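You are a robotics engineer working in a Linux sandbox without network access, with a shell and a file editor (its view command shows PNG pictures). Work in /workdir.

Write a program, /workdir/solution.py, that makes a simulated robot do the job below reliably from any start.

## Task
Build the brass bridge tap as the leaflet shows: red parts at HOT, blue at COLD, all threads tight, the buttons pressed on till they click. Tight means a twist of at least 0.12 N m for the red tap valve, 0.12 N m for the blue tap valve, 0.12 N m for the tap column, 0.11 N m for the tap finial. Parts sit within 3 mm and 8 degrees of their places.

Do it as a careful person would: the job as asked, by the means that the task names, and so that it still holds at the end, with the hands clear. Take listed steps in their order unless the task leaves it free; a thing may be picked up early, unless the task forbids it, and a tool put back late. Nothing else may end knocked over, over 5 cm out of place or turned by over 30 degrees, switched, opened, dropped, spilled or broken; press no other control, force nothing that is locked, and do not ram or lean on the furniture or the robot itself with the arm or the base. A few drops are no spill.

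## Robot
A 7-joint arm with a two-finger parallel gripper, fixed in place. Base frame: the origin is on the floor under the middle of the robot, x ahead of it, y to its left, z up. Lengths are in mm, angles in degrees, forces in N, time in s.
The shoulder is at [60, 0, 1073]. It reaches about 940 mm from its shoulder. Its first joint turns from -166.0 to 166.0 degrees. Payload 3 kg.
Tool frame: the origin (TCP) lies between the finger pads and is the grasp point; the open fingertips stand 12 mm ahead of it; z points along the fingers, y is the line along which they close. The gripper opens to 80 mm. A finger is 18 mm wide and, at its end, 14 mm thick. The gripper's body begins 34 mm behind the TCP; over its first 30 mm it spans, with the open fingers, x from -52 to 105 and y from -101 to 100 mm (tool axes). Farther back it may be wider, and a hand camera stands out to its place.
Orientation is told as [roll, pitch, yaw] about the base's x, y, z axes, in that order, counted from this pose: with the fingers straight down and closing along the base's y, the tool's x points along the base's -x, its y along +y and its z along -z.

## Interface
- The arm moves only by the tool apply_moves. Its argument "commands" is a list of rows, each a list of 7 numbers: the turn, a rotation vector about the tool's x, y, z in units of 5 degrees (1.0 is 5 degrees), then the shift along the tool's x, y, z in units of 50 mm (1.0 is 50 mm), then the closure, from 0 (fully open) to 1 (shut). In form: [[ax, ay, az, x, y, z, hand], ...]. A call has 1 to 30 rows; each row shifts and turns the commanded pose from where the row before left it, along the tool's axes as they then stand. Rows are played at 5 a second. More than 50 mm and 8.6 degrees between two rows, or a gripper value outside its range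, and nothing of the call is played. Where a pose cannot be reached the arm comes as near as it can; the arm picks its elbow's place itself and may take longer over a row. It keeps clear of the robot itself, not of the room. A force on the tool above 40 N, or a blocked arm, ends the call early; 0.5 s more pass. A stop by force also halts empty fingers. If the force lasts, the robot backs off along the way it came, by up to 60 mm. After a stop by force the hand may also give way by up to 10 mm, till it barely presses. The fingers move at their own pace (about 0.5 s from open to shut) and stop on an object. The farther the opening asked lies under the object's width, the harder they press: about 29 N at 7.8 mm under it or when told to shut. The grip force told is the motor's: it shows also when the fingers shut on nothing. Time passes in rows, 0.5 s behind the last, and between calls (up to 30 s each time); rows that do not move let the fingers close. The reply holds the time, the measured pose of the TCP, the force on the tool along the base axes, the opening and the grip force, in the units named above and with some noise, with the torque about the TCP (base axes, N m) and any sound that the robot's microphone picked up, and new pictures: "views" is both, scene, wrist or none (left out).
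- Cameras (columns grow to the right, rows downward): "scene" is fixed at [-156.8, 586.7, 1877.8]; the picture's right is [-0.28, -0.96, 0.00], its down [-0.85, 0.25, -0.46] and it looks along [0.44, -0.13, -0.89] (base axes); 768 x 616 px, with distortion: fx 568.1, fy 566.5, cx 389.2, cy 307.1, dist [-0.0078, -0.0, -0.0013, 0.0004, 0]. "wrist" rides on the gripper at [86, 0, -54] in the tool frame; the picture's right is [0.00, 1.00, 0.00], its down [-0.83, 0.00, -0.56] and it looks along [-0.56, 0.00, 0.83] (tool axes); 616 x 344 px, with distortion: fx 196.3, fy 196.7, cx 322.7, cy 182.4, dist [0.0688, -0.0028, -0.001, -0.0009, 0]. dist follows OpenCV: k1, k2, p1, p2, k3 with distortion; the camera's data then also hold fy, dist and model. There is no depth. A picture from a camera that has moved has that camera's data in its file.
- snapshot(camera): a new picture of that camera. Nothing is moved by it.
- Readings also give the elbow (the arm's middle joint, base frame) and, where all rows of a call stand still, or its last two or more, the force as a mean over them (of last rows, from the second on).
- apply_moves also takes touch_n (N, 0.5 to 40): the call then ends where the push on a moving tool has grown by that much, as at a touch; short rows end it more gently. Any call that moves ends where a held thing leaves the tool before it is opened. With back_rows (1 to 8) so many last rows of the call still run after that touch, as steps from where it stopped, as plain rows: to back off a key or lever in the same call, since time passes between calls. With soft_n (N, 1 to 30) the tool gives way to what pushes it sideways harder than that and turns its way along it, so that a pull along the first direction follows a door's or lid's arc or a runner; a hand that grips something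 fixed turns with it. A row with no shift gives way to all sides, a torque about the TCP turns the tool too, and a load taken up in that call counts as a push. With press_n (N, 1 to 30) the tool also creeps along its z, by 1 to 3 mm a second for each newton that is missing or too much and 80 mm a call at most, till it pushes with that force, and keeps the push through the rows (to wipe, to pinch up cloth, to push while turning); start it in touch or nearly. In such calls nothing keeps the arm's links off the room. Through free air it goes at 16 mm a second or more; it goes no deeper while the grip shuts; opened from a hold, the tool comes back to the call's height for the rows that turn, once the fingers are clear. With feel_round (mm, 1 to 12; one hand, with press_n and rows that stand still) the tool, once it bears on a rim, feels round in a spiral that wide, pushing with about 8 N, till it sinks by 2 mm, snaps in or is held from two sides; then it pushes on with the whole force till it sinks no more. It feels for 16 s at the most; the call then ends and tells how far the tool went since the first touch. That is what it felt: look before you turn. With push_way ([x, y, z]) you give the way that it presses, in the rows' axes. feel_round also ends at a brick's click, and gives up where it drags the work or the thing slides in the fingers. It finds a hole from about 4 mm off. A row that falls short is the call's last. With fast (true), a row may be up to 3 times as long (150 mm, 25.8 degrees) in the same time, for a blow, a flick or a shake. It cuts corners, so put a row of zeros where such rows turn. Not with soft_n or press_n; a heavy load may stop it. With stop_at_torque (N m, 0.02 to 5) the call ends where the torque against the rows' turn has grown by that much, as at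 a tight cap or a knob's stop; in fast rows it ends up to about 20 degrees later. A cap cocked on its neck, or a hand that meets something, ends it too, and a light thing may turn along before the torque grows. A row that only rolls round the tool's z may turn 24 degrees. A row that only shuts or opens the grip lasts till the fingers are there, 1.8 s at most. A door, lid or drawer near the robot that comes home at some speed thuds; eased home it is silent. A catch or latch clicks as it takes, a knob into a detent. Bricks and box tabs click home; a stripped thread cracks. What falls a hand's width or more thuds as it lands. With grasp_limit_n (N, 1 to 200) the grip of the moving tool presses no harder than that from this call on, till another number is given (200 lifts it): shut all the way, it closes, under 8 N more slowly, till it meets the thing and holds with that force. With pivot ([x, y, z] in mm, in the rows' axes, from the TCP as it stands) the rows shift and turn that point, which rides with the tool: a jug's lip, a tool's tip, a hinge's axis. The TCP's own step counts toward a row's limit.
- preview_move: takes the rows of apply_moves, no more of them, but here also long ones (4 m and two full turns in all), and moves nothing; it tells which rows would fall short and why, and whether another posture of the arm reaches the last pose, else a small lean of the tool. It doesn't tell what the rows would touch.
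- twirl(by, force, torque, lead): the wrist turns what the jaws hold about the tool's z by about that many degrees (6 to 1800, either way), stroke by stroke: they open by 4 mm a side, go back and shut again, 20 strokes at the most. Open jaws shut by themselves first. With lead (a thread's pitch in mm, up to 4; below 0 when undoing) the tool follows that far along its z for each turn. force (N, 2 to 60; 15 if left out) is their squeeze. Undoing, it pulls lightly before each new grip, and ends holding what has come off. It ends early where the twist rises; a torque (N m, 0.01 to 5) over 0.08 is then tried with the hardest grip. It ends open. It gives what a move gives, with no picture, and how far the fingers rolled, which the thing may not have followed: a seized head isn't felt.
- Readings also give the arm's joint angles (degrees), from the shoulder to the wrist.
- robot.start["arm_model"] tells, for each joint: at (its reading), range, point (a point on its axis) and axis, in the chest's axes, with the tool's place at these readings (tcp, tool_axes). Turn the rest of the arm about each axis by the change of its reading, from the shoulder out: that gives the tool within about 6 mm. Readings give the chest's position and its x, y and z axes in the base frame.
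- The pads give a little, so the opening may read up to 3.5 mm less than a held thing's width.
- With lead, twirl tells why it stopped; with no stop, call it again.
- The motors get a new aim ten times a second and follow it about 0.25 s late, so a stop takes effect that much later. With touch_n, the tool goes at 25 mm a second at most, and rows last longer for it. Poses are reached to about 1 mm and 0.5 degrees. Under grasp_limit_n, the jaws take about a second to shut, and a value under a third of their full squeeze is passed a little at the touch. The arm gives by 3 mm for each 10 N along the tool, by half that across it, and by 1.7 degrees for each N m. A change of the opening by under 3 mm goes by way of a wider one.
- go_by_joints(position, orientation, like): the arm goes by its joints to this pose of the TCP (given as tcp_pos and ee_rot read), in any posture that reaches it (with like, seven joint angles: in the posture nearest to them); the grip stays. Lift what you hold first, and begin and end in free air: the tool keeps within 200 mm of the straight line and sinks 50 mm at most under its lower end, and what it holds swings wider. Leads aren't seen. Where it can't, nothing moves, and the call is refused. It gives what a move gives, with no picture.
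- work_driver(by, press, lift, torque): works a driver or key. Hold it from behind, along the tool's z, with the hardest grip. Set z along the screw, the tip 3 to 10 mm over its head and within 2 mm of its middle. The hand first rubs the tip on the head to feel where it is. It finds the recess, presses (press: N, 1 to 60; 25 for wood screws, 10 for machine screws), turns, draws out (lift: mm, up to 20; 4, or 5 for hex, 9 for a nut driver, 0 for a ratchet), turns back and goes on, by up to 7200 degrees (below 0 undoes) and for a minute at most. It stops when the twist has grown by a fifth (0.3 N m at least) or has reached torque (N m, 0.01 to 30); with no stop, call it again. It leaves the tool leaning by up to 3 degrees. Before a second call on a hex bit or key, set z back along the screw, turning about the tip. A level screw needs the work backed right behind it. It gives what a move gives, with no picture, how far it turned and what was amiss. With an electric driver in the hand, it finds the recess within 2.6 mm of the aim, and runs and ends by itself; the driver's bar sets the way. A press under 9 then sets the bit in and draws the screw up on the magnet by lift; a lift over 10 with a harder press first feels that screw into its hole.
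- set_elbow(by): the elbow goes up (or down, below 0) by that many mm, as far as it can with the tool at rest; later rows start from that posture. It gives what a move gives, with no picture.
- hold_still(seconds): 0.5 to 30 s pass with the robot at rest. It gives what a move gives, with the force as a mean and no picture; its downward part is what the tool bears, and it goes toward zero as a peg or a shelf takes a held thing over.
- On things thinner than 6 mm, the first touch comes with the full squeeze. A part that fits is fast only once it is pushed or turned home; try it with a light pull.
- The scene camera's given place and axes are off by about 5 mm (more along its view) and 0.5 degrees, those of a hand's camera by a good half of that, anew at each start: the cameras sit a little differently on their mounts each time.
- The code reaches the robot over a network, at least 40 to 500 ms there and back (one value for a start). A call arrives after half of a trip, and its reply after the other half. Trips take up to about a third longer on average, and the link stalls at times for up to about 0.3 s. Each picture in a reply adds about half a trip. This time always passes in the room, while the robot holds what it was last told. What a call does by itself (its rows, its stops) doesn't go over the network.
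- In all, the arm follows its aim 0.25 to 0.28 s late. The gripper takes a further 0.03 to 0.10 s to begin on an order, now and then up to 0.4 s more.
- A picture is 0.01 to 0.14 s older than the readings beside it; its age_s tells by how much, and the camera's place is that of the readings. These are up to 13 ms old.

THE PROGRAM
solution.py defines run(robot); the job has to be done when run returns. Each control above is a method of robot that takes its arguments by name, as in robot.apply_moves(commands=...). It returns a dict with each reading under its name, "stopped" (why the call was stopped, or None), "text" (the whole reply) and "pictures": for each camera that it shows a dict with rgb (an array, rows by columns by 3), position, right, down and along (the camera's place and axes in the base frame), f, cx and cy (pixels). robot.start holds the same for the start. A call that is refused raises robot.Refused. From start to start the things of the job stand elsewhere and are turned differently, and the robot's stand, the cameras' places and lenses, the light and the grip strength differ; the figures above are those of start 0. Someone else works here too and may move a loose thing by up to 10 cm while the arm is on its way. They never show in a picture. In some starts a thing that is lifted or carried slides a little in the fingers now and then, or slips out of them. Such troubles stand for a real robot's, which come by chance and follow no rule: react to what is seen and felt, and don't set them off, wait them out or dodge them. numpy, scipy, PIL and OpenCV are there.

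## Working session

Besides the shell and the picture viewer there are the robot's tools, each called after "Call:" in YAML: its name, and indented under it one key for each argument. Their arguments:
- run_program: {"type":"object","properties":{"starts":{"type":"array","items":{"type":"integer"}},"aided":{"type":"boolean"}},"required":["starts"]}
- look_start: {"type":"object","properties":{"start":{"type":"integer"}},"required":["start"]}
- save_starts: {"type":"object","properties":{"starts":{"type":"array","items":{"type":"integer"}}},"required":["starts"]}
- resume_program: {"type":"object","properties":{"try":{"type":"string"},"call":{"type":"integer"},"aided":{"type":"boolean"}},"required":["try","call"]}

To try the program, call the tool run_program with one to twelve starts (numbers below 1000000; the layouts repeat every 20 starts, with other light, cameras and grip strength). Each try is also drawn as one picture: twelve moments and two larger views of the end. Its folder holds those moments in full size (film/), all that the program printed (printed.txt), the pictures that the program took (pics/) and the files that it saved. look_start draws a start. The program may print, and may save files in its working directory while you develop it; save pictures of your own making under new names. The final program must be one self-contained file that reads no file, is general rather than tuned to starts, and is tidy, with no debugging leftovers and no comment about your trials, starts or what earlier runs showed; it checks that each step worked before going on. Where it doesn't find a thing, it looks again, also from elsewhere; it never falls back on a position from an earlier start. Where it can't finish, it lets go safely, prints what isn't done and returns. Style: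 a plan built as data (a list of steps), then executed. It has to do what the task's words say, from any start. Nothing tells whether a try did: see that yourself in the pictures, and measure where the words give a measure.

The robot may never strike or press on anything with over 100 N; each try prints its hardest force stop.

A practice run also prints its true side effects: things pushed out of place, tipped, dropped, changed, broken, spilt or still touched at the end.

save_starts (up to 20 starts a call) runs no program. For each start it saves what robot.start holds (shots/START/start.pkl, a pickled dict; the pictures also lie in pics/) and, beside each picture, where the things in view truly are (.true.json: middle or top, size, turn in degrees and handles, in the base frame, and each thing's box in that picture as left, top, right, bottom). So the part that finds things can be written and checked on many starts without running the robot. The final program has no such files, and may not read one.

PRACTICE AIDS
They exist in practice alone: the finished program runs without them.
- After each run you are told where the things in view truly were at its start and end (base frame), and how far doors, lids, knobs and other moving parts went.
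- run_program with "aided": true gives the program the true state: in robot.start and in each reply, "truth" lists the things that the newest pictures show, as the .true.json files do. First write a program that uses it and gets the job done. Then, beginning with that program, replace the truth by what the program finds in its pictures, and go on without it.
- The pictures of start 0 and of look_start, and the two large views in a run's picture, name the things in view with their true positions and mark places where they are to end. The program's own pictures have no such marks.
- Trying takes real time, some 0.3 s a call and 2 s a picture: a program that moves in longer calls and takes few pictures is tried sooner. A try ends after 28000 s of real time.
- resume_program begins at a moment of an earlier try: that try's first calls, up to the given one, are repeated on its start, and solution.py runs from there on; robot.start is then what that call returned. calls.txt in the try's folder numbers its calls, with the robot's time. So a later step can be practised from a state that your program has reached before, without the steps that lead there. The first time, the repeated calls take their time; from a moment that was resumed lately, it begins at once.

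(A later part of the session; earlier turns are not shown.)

View /workdir/tmp/a.png

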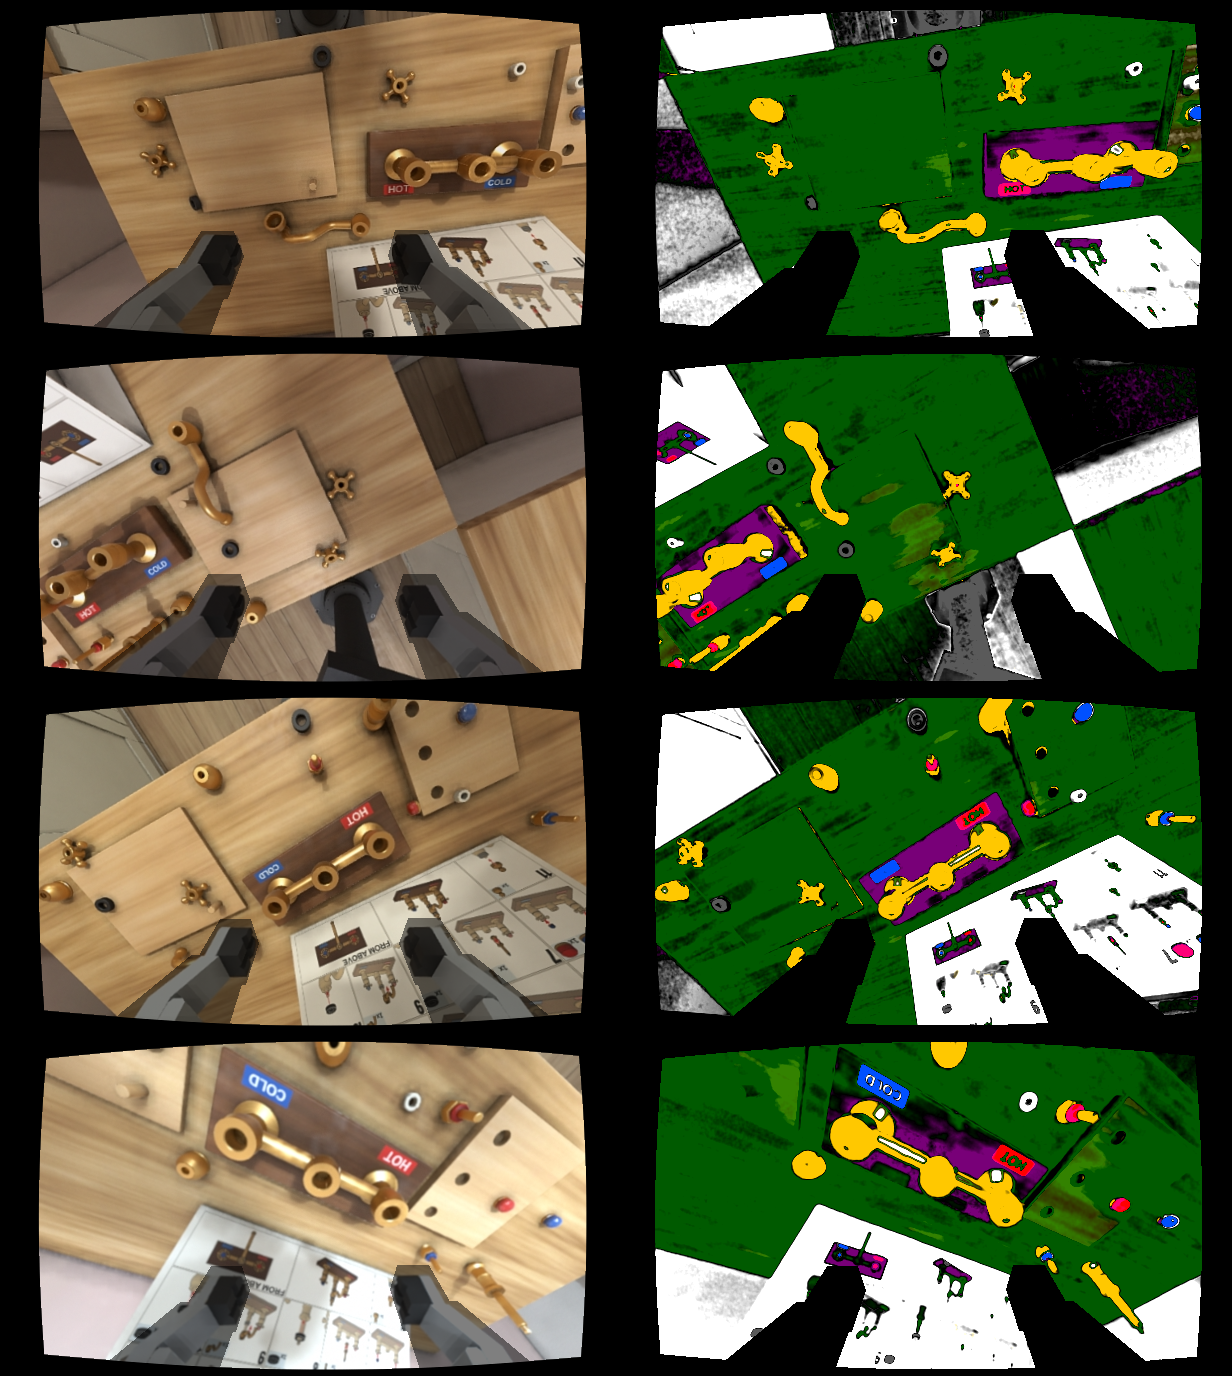

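```bash
cd /workdir; ls; ls src dev tmp runs; wc -l src/*.py dev/*.py
```

```text
dev
pics
runs
shots
solution.py
src
start0
tmp
dev:
__pycache__
data.py
geo.py
lib0.py
load.py
logrobot.py
mech.py
prof.py
show.py
tr.sh
vis0.py

runs:
002_start0
003_start18
004_start12
004_start13
004_start15
004_start18
004_start5
004_start6
005_start18
006_start18
007_start18
008_start18
008_start38
009_start38
010_start38
011_start20
011_start21
011_start23
011_start24
011_start25
011_start26
011_start27
011_start28
011_start30
011_start31

src:
a_head.py
b_geometry.py
c_parts.py
d_vision.py
e_fit.py
g_arm.py

tmp:
a.png
b.png
c1.py
c2.py
c3.py
c4.py
c5.py
c6.py
c7.py
cal.pkl
col.py
d1.py
d2.py
d3.py
d4.py
e1.py
k.py
l20.png
l25.png
l30.png
m0.png
m1.png
mount18.pkl
pix.npy
sol_mid.py
spout18.pkl
state18.pkl
state38.pkl
   12 src/a_head.py
  268 src/b_geometry.py
  174 src/c_parts.py
  174 src/d_vision.py
  242 src/e_fit.py
  162 src/g_arm.py
   31 dev/data.py
   60 dev/geo.py
   62 dev/lib0.py
    7 dev/load.py
   31 dev/logrobot.py
   66 dev/mech.py
   31 dev/prof.py
   14 dev/show.py
   18 dev/vis0.py
 1352 total
```

```bash
cd /workdir; cat src/a_head.py src/b_geometry.py
```

```text
"""Builds the brass bridge tap."""
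import itertools
from dataclasses import dataclass, field
from functools import cached_property

import cv2
import numpy as np
from scipy import ndimage
from scipy.spatial import ConvexHull, cKDTree
from scipy.spatial.transform import Rotation


# ---------------------------------------------------------------- geometry

UP = np.array([0.0, 0.0, 1.0])


def vec(*values):
    return np.array(values, float)


def unit(v):
    v = np.asarray(v, float)
    return v / np.maximum(np.linalg.norm(v, axis=-1, keepdims=True), 1e-9)


def dot(a, b):
    return np.sum(a * b, axis=-1)


def turn(axis, degrees):
    """Rotation matrix about an axis."""
    return turns(unit(axis) * degrees)


def rot_z(degrees):
    return turn(UP, degrees)


def swing(a, b):
    """Shortest rotation that takes direction a to direction b."""
    axis = np.cross(a, b)
    if np.linalg.norm(axis) < 1e-9:
        axis = np.cross(a, vec(0.6, 0.8, 0.01))
    return turn(axis, angle_between(a, b))


def turns(rotation_vectors):
    return Rotation.from_rotvec(rotation_vectors, degrees=True).as_matrix()


def angle_between(a, b):
    return np.degrees(np.arccos(np.clip(dot(unit(a), unit(b)), -1, 1)))


def wrap(degrees, period=360.0):
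    return (degrees + period / 2) % period - period / 2


def heading(v):
    return np.degrees(np.arctan2(v[1], v[0]))


def level(degrees):
    """Horizontal unit vector with this heading."""
    return vec(np.cos(np.radians(degrees)), np.sin(np.radians(degrees)), 0)


def spread_directions(count):
    """Unit vectors spread evenly over the sphere."""
    z = np.linspace(1, -1, count)
    angles = np.arange(count) * np.pi * (3 - np.sqrt(5))
    ring = np.sqrt(1 - z * z)
    return np.stack([ring * np.cos(angles), ring * np.sin(angles), z], axis=1)


def ramp(values, middle, width):
    """Runs from -1 to 1 as the values pass the middle."""
    return np.clip((values - middle) / width, -1, 1)


class Pose:
    """A rigid placement: position p in mm and rotation matrix R."""

    def __init__(self, p=(0, 0, 0), R=np.eye(3)):
        self.p = np.array(p, float)
        self.R = np.array(R, float)

    def __matmul__(self, other):
        return Pose(self.p + self.R @ other.p, self.R @ other.R)

    def inverse(self):
        return Pose(-self.R.T @ self.p, self.R.T)

    def to_world(self, points):
        return np.asarray(points, float) @ self.R.T + self.p

    def to_local(self, points):
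        return (np.asarray(points, float) - self.p) @ self.R

    def moved(self, shift):
        return Pose(self.p + shift, self.R)

    def turned(self, R, about):
        return Pose(about + R @ (self.p - about), R @ self.R)

    def at(self, height):
        """The point on the own z axis at this height."""
        return self.p + height * self.axis

    def angle_to(self, other):
        return np.degrees(Rotation.from_matrix(self.R.T @ other.R).magnitude())

    @property
    def axis(self):
        return self.R[:, 2]

    @property
    def tilt(self):
        return angle_between(self.axis, UP)

    @property
    def yaw(self):
        return heading(swing(self.axis, UP) @ self.R[:, 0])


# ---------------------------------------------------------------- solids

BRASS, WHITE, BLACK, RED, BLUE, WALNUT, WOOD = range(7)
SIGHT_LINES = spread_directions(150)


def subdivide(points, spacing):
    """A polyline with extra points, so that no piece is longer than spacing."""
    points = np.asarray(points, float)
    pieces = [np.linspace(a, b, int(np.ceil(np.linalg.norm(b - a) / spacing)), endpoint=False)
              for a, b in zip(points[:-1], points[1:])]
    return np.vstack(pieces + [points[-1:]])


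def loft(outline, profile, spacing=2.0):
    """Vertex grid of a closed outline in xy that is scaled along a (scale, z) profile."""
    profile = subdivide(profile, spacing)
    xy = profile[:, None, :1] * outline[None]
    return np.dstack([xy, np.repeat(profile[:, 1:], len(outline), axis=1)])


def circle(count):
    angles = np.arange(count) * 2 * np.pi / count
    return np.stack([np.cos(angles), np.sin(angles)], axis=1)


def lathe(profile, spacing=2.0):
    """Turned solid; the (radius, z) profile runs up on the outside and down in a bore."""
    widest = max(radius for radius, _ in profile)
    return loft(circle(int(np.clip(widest * 3.5, 24, 56))), profile, spacing)


def hex_prism(profile):
    corners = circle(6)[:, ::-1][::-1] / np.cos(np.pi / 6)
    return loft(subdivide(np.vstack([corners, corners[:1]]), 0.2)[:-1], profile)


def slab(length, width, bottom, top, spacing=4.0):
    """A box round the z axis."""
    corners = vec((1, -1), (1, 1), (-1, 1), (-1, -1), (1, -1)) * (length, width) / 2
    size = max(length, width) / 2
    profile = [(0, bottom), (size, bottom), (size, top), (0, top)]
    return loft(subdivide(corners, spacing)[:-1] / size, profile, spacing)


def tube(path, radius):
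    """A round tube along a path in the xz plane, given as (x, z) points."""
    path = np.insert(subdivide(path, 2.0), 1, 0, axis=1)
    side = vec(0, 1, 0)
    normal = np.cross(side, unit(np.gradient(path, axis=0)))
    ring = circle(28) * radius
    return path[:, None] + ring[None, :, :1] * normal[:, None] + ring[None, :, 1:] * side


class Shape:
    """A solid made of (material, vertex grid) skins, ready to yield its contours in a view."""

    def __init__(self, skins, voxel=0.6):
        edges, faces = zip(*(self._edges_and_faces(grid, material) for material, grid in skins))
        self.mid, self.tangent, self.n1, self.n2, self.crease, self.material = map(
            np.concatenate, zip(*edges))
        self.points, self.normals, self.point_material, self.area = map(np.concatenate, zip(*faces))
        corners = np.vstack([grid.reshape(-1, 3) for _, grid in skins])
        self.low, self.high = corners.min(0), corners.max(0)
        self.centre = (self.low + self.high) / 2
        self.radius = np.linalg.norm(corners - self.centre, axis=1).max()
        self.hull = corners[ConvexHull(corners).vertices]
        self.pieces = [grid[row:row + 5, ::max(1, grid.shape[1] // 60)].reshape(-1, 3)
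                       for _, grid in skins for row in range(0, len(grid) - 1, 4)]
        self.voxel = voxel
        self.shell = self._voxelise(skins)

    @staticmethod
    def _edges_and_faces(grid, material):
        following = np.roll(grid, -1, axis=1)
        cross = np.cross(following[1:] - grid[:-1], grid[1:] - following[:-1])
        normal = unit(cross)
        centre = (grid[:-1] + grid[1:] + following[:-1] + following[1:]) / 4
        above = np.concatenate([normal, normal[-1:]])
        below = np.concatenate([normal[:1], normal])
        rings = ((grid + following) / 2, following - grid, below, above)
        ribs = ((grid[:-1] + grid[1:]) / 2, grid[1:] - grid[:-1], np.roll(normal, 1, axis=1), normal)
        mid, tangent, n1, n2 = (np.concatenate([a.reshape(-1, 3), b.reshape(-1, 3)])
                                for a, b in zip(rings, ribs))
        crease = dot(n1, n2) < np.cos(np.radians(33))
        keep = (dot(n1, n2) < 0.99999) & (np.linalg.norm(tangent, axis=1) > 0.2)
        edges = (mid[keep], unit(tangent[keep]), n1[keep], n2[keep], crease[keep],
                 np.full(keep.sum(), material))
        area = np.linalg.norm(cross, axis=-1).ravel() / 2
        return edges, (centre.reshape(-1, 3), normal.reshape(-1, 3), np.full(len(area), material), area)

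    def _voxelise(self, skins):
        """Marks a layer of cells just under the surface: enough to stop a ray."""
        shell = np.zeros(((self.high - self.low) / self.voxel).astype(int) + 3, bool)
        for _, grid in skins:
            following = np.roll(grid, -1, axis=1)
            normal = unit(np.cross(following[1:] - grid[:-1], grid[1:] - following[:-1]))
            for a, b in itertools.product(np.linspace(0.1, 0.9, 5), repeat=2):
                lower = grid[:-1] * (1 - a) + following[:-1] * a
                upper = grid[1:] * (1 - a) + following[1:] * a
                for depth in (1.0, 1.8):
                    inner = lower * (1 - b) + upper * b - normal * depth * self.voxel
                    shell[self._cells(inner, shell.shape)] = True
        shell[[0, -1]] = shell[:, [0, -1]] = shell[:, :, [0, -1]] = False
        return shell

    def _cells(self, points, size):
        cells = np.clip(((points - self.low) / self.voxel + 1).astype(int), 0, np.array(size) - 1)
        return cells[..., 0], cells[..., 1], cells[..., 2]

    def blocks(self, points, eye):
        """Which points this solid hides from the eye; all in the solid's own frame."""
        way = unit(eye - points)
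        way[way == 0] = 1e-9
        a, b = (self.low - points) / way, (self.high - points) / way
        enter = np.maximum(np.minimum(a, b).max(1), 0)
        leave = np.minimum(np.maximum(a, b).min(1), np.linalg.norm(eye - points, axis=1))
        hidden = np.zeros(len(points), bool)
        near = np.flatnonzero(leave > enter)
        if len(near):
            steps = np.arange(0, (leave - enter)[near].max(), 1.3 * self.voxel)
            run = np.minimum(enter[near, None] + steps, leave[near, None])
            samples = points[near, None] + run[..., None] * way[near, None]
            hidden[near] = self.shell[self._cells(samples, self.shell.shape)].any(1)
        return hidden

    def contours(self, eye, limit):
        """Visible outline and crease points with their normals across the line of sight."""
        sight = eye - self.mid
        front1, front2 = dot(self.n1, sight) > 0, dot(self.n2, sight) > 0
        outline = front1 != front2
        index = np.flatnonzero(outline | (front1 & self.crease))
        if len(index) > limit:
            index = index[np.linspace(0, len(index) - 1, limit).astype(int)]
        sight, outward = unit(sight[index]), unit(self.n1[index] + self.n2[index])
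        across = unit(np.cross(self.tangent[index], sight))
        across *= np.where(dot(across, outward) < 0, -1, 1)[:, None]
        grazing = unit(outward - dot(outward, sight)[:, None] * sight)
        normal = np.where(self.crease[index, None], across, grazing)
        seen = ~self.blocks(self.mid[index] + outward * self.voxel * 0.7, eye)
        index = index[seen]
        return self.mid[index], normal[seen], self.material[index], outline[index]

    @cached_property
    def patches(self):
        """Surface samples, their materials and the area that each shows along every sight line."""
        count = int(np.clip(self.radius * 7, 130, 420))
        total = np.cumsum(self.area)
        index = np.searchsorted(total, (np.arange(count) + np.arange(count) * 0.618034 % 1) / count * total[-1])
        points, normals = self.points[index], self.normals[index]
        shown = np.maximum(SIGHT_LINES @ normals.T, 0) * total[-1] / count
        for areas, line in zip(shown, SIGHT_LINES):
            areas[self.blocks(points + normals * self.voxel, line * 1e4)] = 0
        return points.astype(np.float32), self.point_material[index], shown.astype(np.float32)
```

```bash
cd /workdir; cat src/c_parts.py
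```

```text
# ---------------------------------------------------------------- the kit's shapes

POST_SPACING = 85.0
RIM_HEIGHT = 90.0
BASE_SIZE = (270.0, 110.0, 24.0)
LABEL_PLACE = vec(85, -43.5, 24)
BOARD_SIZE = (250.0, 200.0, 12.0)
BLOCK_SIZE = (150.0, 180.0, 18.0)
LEAFLET_WIDTH = 420.0
SPOUT_PATH = [(14, 16.9), (37, 16.2), (46, 15.6), (52, 16), (57, 17.7), (61.5, 21), (69.9, 31.9),
              (78.7, 45.1), (84, 52), (89, 56.2), (94, 58.2), (100, 59.3), (114.7, 60.7),
              (120.5, 60), (125.5, 57.8), (130, 54.2), (134, 49.3), (140.5, 37.8), (145, 28)]


def body_shape():
    cup = [(16.2, 58), (18.1, 68), (18.1, 90), (9.4, 90), (9.4, 70)]
    post = lathe([(26, 24), (26, 26), (14.8, 31.5), (12.5, 37), (13.4, 46)] + cup)
    skins = [(BRASS, post + (side * POST_SPACING, 0, 0)) for side in (-1, 1)]
    skins += [(BRASS, lathe([(0, 45), (7.8, 46), (12.7, 50.5)] + cup)),
              (BRASS, tube([(-72, 56.5), (-13, 56.5)], 8.2)),
              (BRASS, tube([(13, 56.5), (72, 56.5)], 8.2)),
              (WALNUT, slab(BASE_SIZE[0] - 1, BASE_SIZE[1] - 1, 0, BASE_SIZE[2] - 0.5))]
    return Shape(skins, voxel=1.2)


def seat_shape():
    return Shape([(WHITE, lathe([(4.9, 0), (8, 0), (9, 1), (9, 11), (8, 12), (4.9, 12), (4.9, 0)]))])


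def valve_shape(colour):
    return Shape([(BRASS, lathe([(0, 0), (7.2, 0), (8.2, 1), (8.2, 9)])),
                  (BRASS, hex_prism([(8, 9), (11, 9), (11, 21), (8, 21)])),
                  (colour, lathe([(8.9, 21), (8.9, 26.8), (4.4, 26.8)])),
                  (BRASS, lathe([(4.4, 26.8), (4.4, 56.8), (3.6, 57.8), (0, 57.8)]))])


def cover_shape():
    return Shape([(BRASS, lathe([(14, 0), (17.4, 0), (18.1, 1.6), (17.4, 3), (17.4, 12), (17, 15.8),
                                 (15.7, 19.8), (13.3, 23.4), (10.6, 25.5), (10.6, 27), (5, 27),
                                 (5, 22), (14, 16), (14, 0)]))])


def handle_shape():
    arm = lathe([(3.8, 9), (3.4, 14), (3.7, 18), (5.3, 21), (6, 23.5), (5.3, 26), (3, 28), (0, 28.5)])
    hub = lathe([(4.9, 0), (10.8, 0), (10.8, 15.8), (4.9, 15.8), (4.9, 0)])
    return Shape([(BRASS, hub)] + [
        (BRASS, Pose((0, 0, 8), rot_z(90 * k) @ turn(vec(0, 1, 0), 90)).to_world(arm)) for k in range(4)])


def button_shape(colour):
    return Shape([(BRASS, lathe([(4.6, 8), (4.6, 0), (10.9, 0), (10.9, 3), (10.5, 3)])),
                  (colour, lathe([(10.5, 3), (10.5, 11), (9.4, 13.2), (6.9, 14.7), (3.5, 15.7), (0, 16)]))])


def column_shape():
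    return Shape([(BRASS, lathe([(0, 0), (8, 0), (8, 8.8), (16.4, 8.8), (16.4, 12.2), (11.8, 16.4),
                                 (11.6, 29.7), (13.2, 33.1), (11.4, 37.9), (11.2, 54.1), (14.7, 57.9),
                                 (14.7, 63), (6.1, 63), (6.1, 117.5), (4, 118.3), (3.8, 128),
                                 (0, 128)]))], voxel=0.8)


def seal_shape():
    return Shape([(BLACK, lathe([(6.9, 0), (13.8, 0), (13.8, 8.6), (6.9, 8.6), (6.9, 0)]))])


def spout_shape():
    hub = lathe([(7, 0), (14.2, 0), (14.2, 2), (16.2, 9.2), (17.6, 18.2), (16.3, 26.8), (14.2, 34),
                 (14.2, 36.4), (7, 36.4), (7, 0)])
    nozzle = Pose((145.8, 0, 25), turn(vec(0, 1, 0), -22)).to_world(
        lathe([(0, 0), (9.6, 0), (9.6, 7.5), (7.5, 8.5)]))
    return Shape([(BRASS, hub), (BRASS, tube(SPOUT_PATH, 7.5)), (BRASS, nozzle)], voxel=0.9)


def finial_shape():
    return Shape([(BRASS, lathe([(4, 9), (4, 0), (12.7, 0), (12.7, 10.6), (8.7, 14.7), (4.5, 18.9),
                                 (5, 21), (7.1, 24.3), (7.9, 27.4), (7.3, 29.7), (5.9, 31.8),
                                 (3.2, 34), (0, 35)]))])


def board_shape(length, width, height, peg=None):
    skins = [(WOOD, slab(length, width, 0, height))]
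    if peg is not None:
        skins.append((WOOD, lathe([(6, height), (6, 40), (0, 40)]) + (*peg, 0)))
    return Shape(skins, voxel=2.0)


def leaflet_shape():
    """The leaning sheet, rising behind its lower edge on the x axis."""
    sheet = slab(LEAFLET_WIDTH, 307, -2, 0) + (0, 153.5, 0)
    return Shape([(WHITE, sheet @ turn(vec(1, 0, 0), 60).T)], voxel=3.0)


@dataclass
class Grip:
    """A place for the pads: its middle, its width, and the axis that they close across."""
    point: np.ndarray
    width: float
    axis: np.ndarray = field(default_factory=UP.copy)
    flats: tuple = ()
    clear_width: float = 0.0


def on_axis(height, width, **details):
    return Grip(height * UP, width, **details)


@dataclass(eq=False)
class Kind:
    """What is known of a sort of thing.

    colour gives it away in pictures, near its height anchor. It looks the same after a turn by
    period (0: by any turn), and also upside down if it flips. Let go, it rights itself from a
    tilt of up to steady. For fitting it is held by its first grip with the TCP at held_at.
    """
    name: str
    shape: Shape
    count: int = 1
    colour: int = BRASS
    anchor: float = 0.0
    period: float = 0.0
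    flips: bool = False
    steady: float = 0.0
    held_at: np.ndarray = None
    grips: list = ()
    rest: np.ndarray = field(default_factory=lambda: np.eye(3))


def valve_kind(name, colour):
    return Kind(name, valve_shape(colour), 1, colour, 24, period=60, steady=6, held_at=27.5 * UP,
                grips=[on_axis(18, 22, flats=range(0, 360, 60), clear_width=26), on_axis(15, 24),
                       on_axis(41, 8.8, clear_width=16)])


def button_kind(name, colour):
    return Kind(name, button_shape(colour), 1, colour, 10, steady=30, held_at=15 * UP, grips=[on_axis(6.5, 21)])


def tube_grip(x, z, slope):
    return Grip(vec(x, 0, z), 15, vec(np.cos(np.radians(slope)), 0, np.sin(np.radians(slope))))


SEAT = Kind("seat", seat_shape(), 2, WHITE, 6, flips=True, steady=30, held_at=17 * UP, grips=[on_axis(7, 18)])
RED_VALVE, BLUE_VALVE = valve_kind("red valve", RED), valve_kind("blue valve", BLUE)
COVER = Kind("cover", cover_shape(), 2, BRASS, 13, steady=35, held_at=19.5 * UP, grips=[on_axis(9.5, 35)])
HANDLE = Kind("handle", handle_shape(), 2, BRASS, 8, period=90, flips=True, steady=45, held_at=15 * UP,
              grips=[on_axis(8, 27, flats=range(45, 360, 90), clear_width=45)])
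RED_BUTTON, BLUE_BUTTON = button_kind("red button", RED), button_kind("blue button", BLUE)
COLUMN = Kind("column", column_shape(), 1, BRASS, 30, steady=3, held_at=99 * UP,
              grips=[on_axis(98, 12.2), on_axis(77, 12.2), on_axis(45, 23)])
SEAL = Kind("seal", seal_shape(), 2, BLACK, 4.3, flips=True, steady=45, held_at=14.5 * UP,
            grips=[on_axis(4.8, 27.6)])
SPOUT = Kind("spout", spout_shape(), 1, BRASS, 18, period=360, steady=4, held_at=vec(70, 0, 37.5),
             grips=[tube_grip(70, 32, 55), tube_grip(36, 16.2, 0)], rest=turn(vec(0, 1, 0), 10))
FINIAL = Kind("finial", finial_shape(), 1, BRASS, 10, steady=28, held_at=15 * UP, grips=[on_axis(6, 25.4)])
PARTS = [SEAT, RED_VALVE, BLUE_VALVE, COVER, HANDLE, RED_BUTTON, BLUE_BUTTON, COLUMN, SEAL, SPOUT, FINIAL]

BODY = Kind("body", body_shape(), period=360)
LEAFLET = Kind("leaflet", leaflet_shape(), period=360)
BOARD = Kind("parts board", board_shape(*BOARD_SIZE, peg=(-80, 70)), period=360)
BLOCK = Kind("parts block", board_shape(*BLOCK_SIZE), period=360)


@dataclass(eq=False)
class Thing:
    kind: Kind
    pose: Pose

    @property
    def shape(self):
        return self.kind.shape

    @property
    def centre(self):
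        return self.pose.to_world(self.shape.centre)
```

```bash
cd /workdir; cat src/d_vision.py
```

```text
# ---------------------------------------------------------------- pictures

def finger_pieces(opening):
    """Convex point sets that enclose the two fingers, in the tool's frame."""
    gap = opening / 2
    tip = [(x, gap + y, z) for x in (-10, 10) for y in (-0.5, 15) for z in (-9, 13)]
    link = [(x, gap + y, z) for x in (-12, 12)
            for y, z in ((2, -8), (17, -8), (2, -22), (29, -30), (2, -48), (29, -48))]
    return [np.array(piece) * (1, side, 1) for piece in (tip, link) for side in (-1, 1)]


@dataclass
class Camera:
    """The correction of a camera's given place, and the table wood's colour as it sees it."""
    mount: Pose = field(default_factory=Pose)
    wood: np.ndarray = None


class View:
    """A picture with its camera, and per pixel the evidence for and against each material."""

    def __init__(self, picture, camera, tool=None, opening=None):
        self.rgb = np.ascontiguousarray(picture["rgb"])
        self.size = vec(self.rgb.shape[1], self.rgb.shape[0])
        self.matrix = np.array([[picture["f"], 0, picture["cx"]],
                                [0, picture.get("fy", picture["f"]), picture["cy"]], [0, 0, 1]])
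        self.distortion = np.array(picture.get("dist", np.zeros(5)), float)
        axes = np.column_stack([picture["right"], picture["down"], picture["along"]])
        self.given = Pose(picture["position"], Rotation.from_matrix(axes).as_matrix())
        self.camera, self.tool, self.opening = camera, tool, opening

    @property
    def pose(self):
        return self.given @ self.camera.mount

    @property
    def eye(self):
        return self.given.to_world(self.camera.mount.p)

    def project(self, points):
        """Pixels in the picture as taken; points behind the camera land outside it."""
        local = self.pose.to_local(points)
        x, y = np.moveaxis(np.clip(local[..., :2] / np.maximum(local[..., 2:], 1e-3), -2.2, 2.2), -1, 0)
        k1, k2, p1, p2, k3 = self.distortion
        r2 = x * x + y * y
        gain = 1 + r2 * (k1 + r2 * (k2 + r2 * k3))
        bent = np.stack([x * gain + 2 * p1 * x * y + p2 * (r2 + 2 * x * x),
                         y * gain + 2 * p2 * x * y + p1 * (r2 + 2 * y * y)], axis=-1)
        return np.where(local[..., 2:] > 1, bent * np.diag(self.matrix)[:2] + self.matrix[:2, 2], -1e3)

    def project_flat(self, points):
        """Pixels in the undistorted maps."""
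        lens = (self.pose.R @ self.matrix.T).astype(np.float32)
        rays = (points - self.eye.astype(np.float32)) @ lens
        return rays[..., :2] / np.maximum(rays[..., 2:], np.float32(1))

    def cells(self, points):
        """Flat indices into the maps; all that is out of view lands on their empty border."""
        pixels = self.project_flat(points) + np.float32(0.5)
        height, width = self.rgb.shape[:2]
        return (np.clip(pixels[..., 1], 0, height - 1).astype(np.int32) * width
                + np.clip(pixels[..., 0], 0, width - 1).astype(np.int32))

    def undistort(self, image):
        return cv2.undistort(image, self.matrix, self.distortion)

    def colours(self):
        """Per pixel the logarithms of brightness, of red to green and of green to blue."""
        logs = np.log(cv2.GaussianBlur(self.undistort(self.rgb.astype(np.float32)), (0, 0), 0.6) + 4)
        return np.dstack([logs.mean(2), logs[..., 0] - logs[..., 1], logs[..., 1] - logs[..., 2]])

    def silhouette(self, pieces, pose, margin=0.0):
        """Mask of convex pieces at a pose, widened by a margin in mm."""
        mask = np.zeros(self.rgb.shape[:2], np.uint8)
        seen_from = self.pose.inverse() @ pose
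        for piece in pieces:
            local = seen_from.to_world(piece)
            local = local[local[:, 2] > 8]
            if len(local):
                pixels = np.clip(local @ self.matrix[:2].T / local[:, 2:], -4000, 4000)
                outline = cv2.convexHull(np.round(pixels).astype(np.int32))
                cv2.fillConvexPoly(mask, outline, 1)
                rim = round(margin * self.matrix[0, 0] / local[:, 2].mean())
                if rim:
                    cv2.polylines(mask, [outline], True, 1, 2 * rim)
        return mask > 0

    @cached_property
    def open(self):
        """Where the maps show the room rather than the fingers or nothing."""
        shown = self.undistort(np.full(self.rgb.shape[:2], 255, np.uint8)) == 255
        shown[[0, -1]] = shown[:, [0, -1]] = False
        if self.tool is not None:
            shown &= ~self.silhouette(finger_pieces(self.opening), self.tool)
        return shown

    @cached_property
    def evidence(self):
        """One map a material, from -100 to 100, judged against the wood round each pixel."""
        colours = self.colours()
        offset = colours - (wood_colour([self]) if self.camera.wood is None else self.camera.wood)
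        offset = offset.astype(np.float32)
        coarse = offset[::4, ::4]
        woody = self.open[::4, ::4] * (np.abs(coarse) < (0.75, 0.07, 0.1)).all(2).astype(np.float32)
        local = (cv2.GaussianBlur(coarse * woody[..., None], (0, 0), 9)
                 / (cv2.GaussianBlur(woody, (0, 0), 9)[..., None] + 0.03))
        light, red, yellow = cv2.split(offset - cv2.resize(local, offset.shape[1::-1]))
        redness = ramp(red - 0.5 * np.maximum(yellow, 0), 0.27, 0.08)
        blueness = ramp(-yellow, 0.43, 0.08)
        grey = np.minimum.reduce([ramp(-yellow, 0.11, 0.06), ramp(-red, 0.04, 0.05), -blueness])
        golden = ramp(yellow + 0.1 * np.clip(light, -0.8, 0.4), 0.075, 0.055)
        gleam = np.minimum(ramp(light, 0.2, 0.1), 0.2)
        maps = np.empty((7, *light.shape), np.float32)
        maps[BRASS] = np.minimum(np.maximum(golden, np.minimum(gleam, ramp(yellow, -0.2, 0.05))), -redness)
        maps[WHITE] = np.minimum(grey, ramp(light, -0.5, 0.2))
        maps[BLACK] = np.minimum(grey, ramp(-light, 0.55, 0.2))
        maps[RED], maps[BLUE] = redness, blueness
        maps[WALNUT] = np.minimum.reduce([ramp(-light, 0.38, 0.15), ramp(red - 0.4 * yellow, 0.085, 0.04),
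                                          -golden])
        maps[WOOD] = np.minimum.reduce([ramp(light, -0.7, 0.2), -grey, -golden, -maps[WALNUT], -redness,
                                        -blueness])
        return (maps * 100 * self.open).astype(np.int8)

    def explain(self, thing, margin=2.0):
        """Wipes a known thing from the evidence, so that it counts neither for nor against others."""
        covered = self.silhouette(thing.shape.pieces, thing.pose, margin)
        self.evidence[:, covered] = 0
        self.open[covered] = False

    def forget(self):
        """Undoes every explain."""
        self.__dict__.pop("evidence", None)
        self.__dict__.pop("open", None)

    def shows(self, points):
        return self.open.ravel()[self.cells(points)]


def wood_colour(views):
    """The commonest colour among the bright, yellowish pixels."""
    pixels = np.vstack([view.colours()[::3, ::3][view.open[::3, ::3]] for view in views])
    pixels = pixels[pixels[:, 2] > np.percentile(pixels[:, 2], 55)]
    return np.median(pixels[pixels[:, 0] > np.percentile(pixels[:, 0], 35)], axis=0)


class Grid:
    """A square of level cells round a point; rows run along y and columns along x."""

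    def __init__(self, middle, reach, cell):
        self.cell = cell
        self.count = int(2 * reach / cell) + 1
        self.origin = np.asarray(middle[:2], float) - reach

    def place(self, row, column):
        return self.origin + np.stack([column, row], axis=-1) * self.cell

    def index(self, points):
        cells = np.clip((points[..., :2] - self.origin) / self.cell + 0.5, 0, self.count - 1).astype(np.int32)
        return cells[..., 1], cells[..., 0]

    def mosaic(self, views, z, maps, fewest=1.0):
        """The views' mean of some maps over the level z, and how many views show each cell."""
        total, seen = 0, 0
        for view in views:
            frame = np.column_stack([vec(self.cell, 0, 0), vec(0, self.cell, 0), vec(*self.origin, z) - view.eye])
            homography = view.matrix @ view.pose.R.T @ frame
            layers = [cv2.warpPerspective(layer.astype(np.float32), homography, (self.count, self.count),
                                          flags=cv2.INTER_LINEAR | cv2.WARP_INVERSE_MAP)
                      for layer in (view.open, *maps(view))]
            steps = np.arange(self.count, dtype=np.float32)
            ahead = homography[2, 0] * steps + homography[2, 1] * steps[:, None] + homography[2, 2] > 1
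            shown = ahead & (layers[0] > 0.99)
            total, seen = total + np.array(layers[1:]) * shown, seen + shown.astype(np.float32)
        return total / np.maximum(seen, fewest), seen
```

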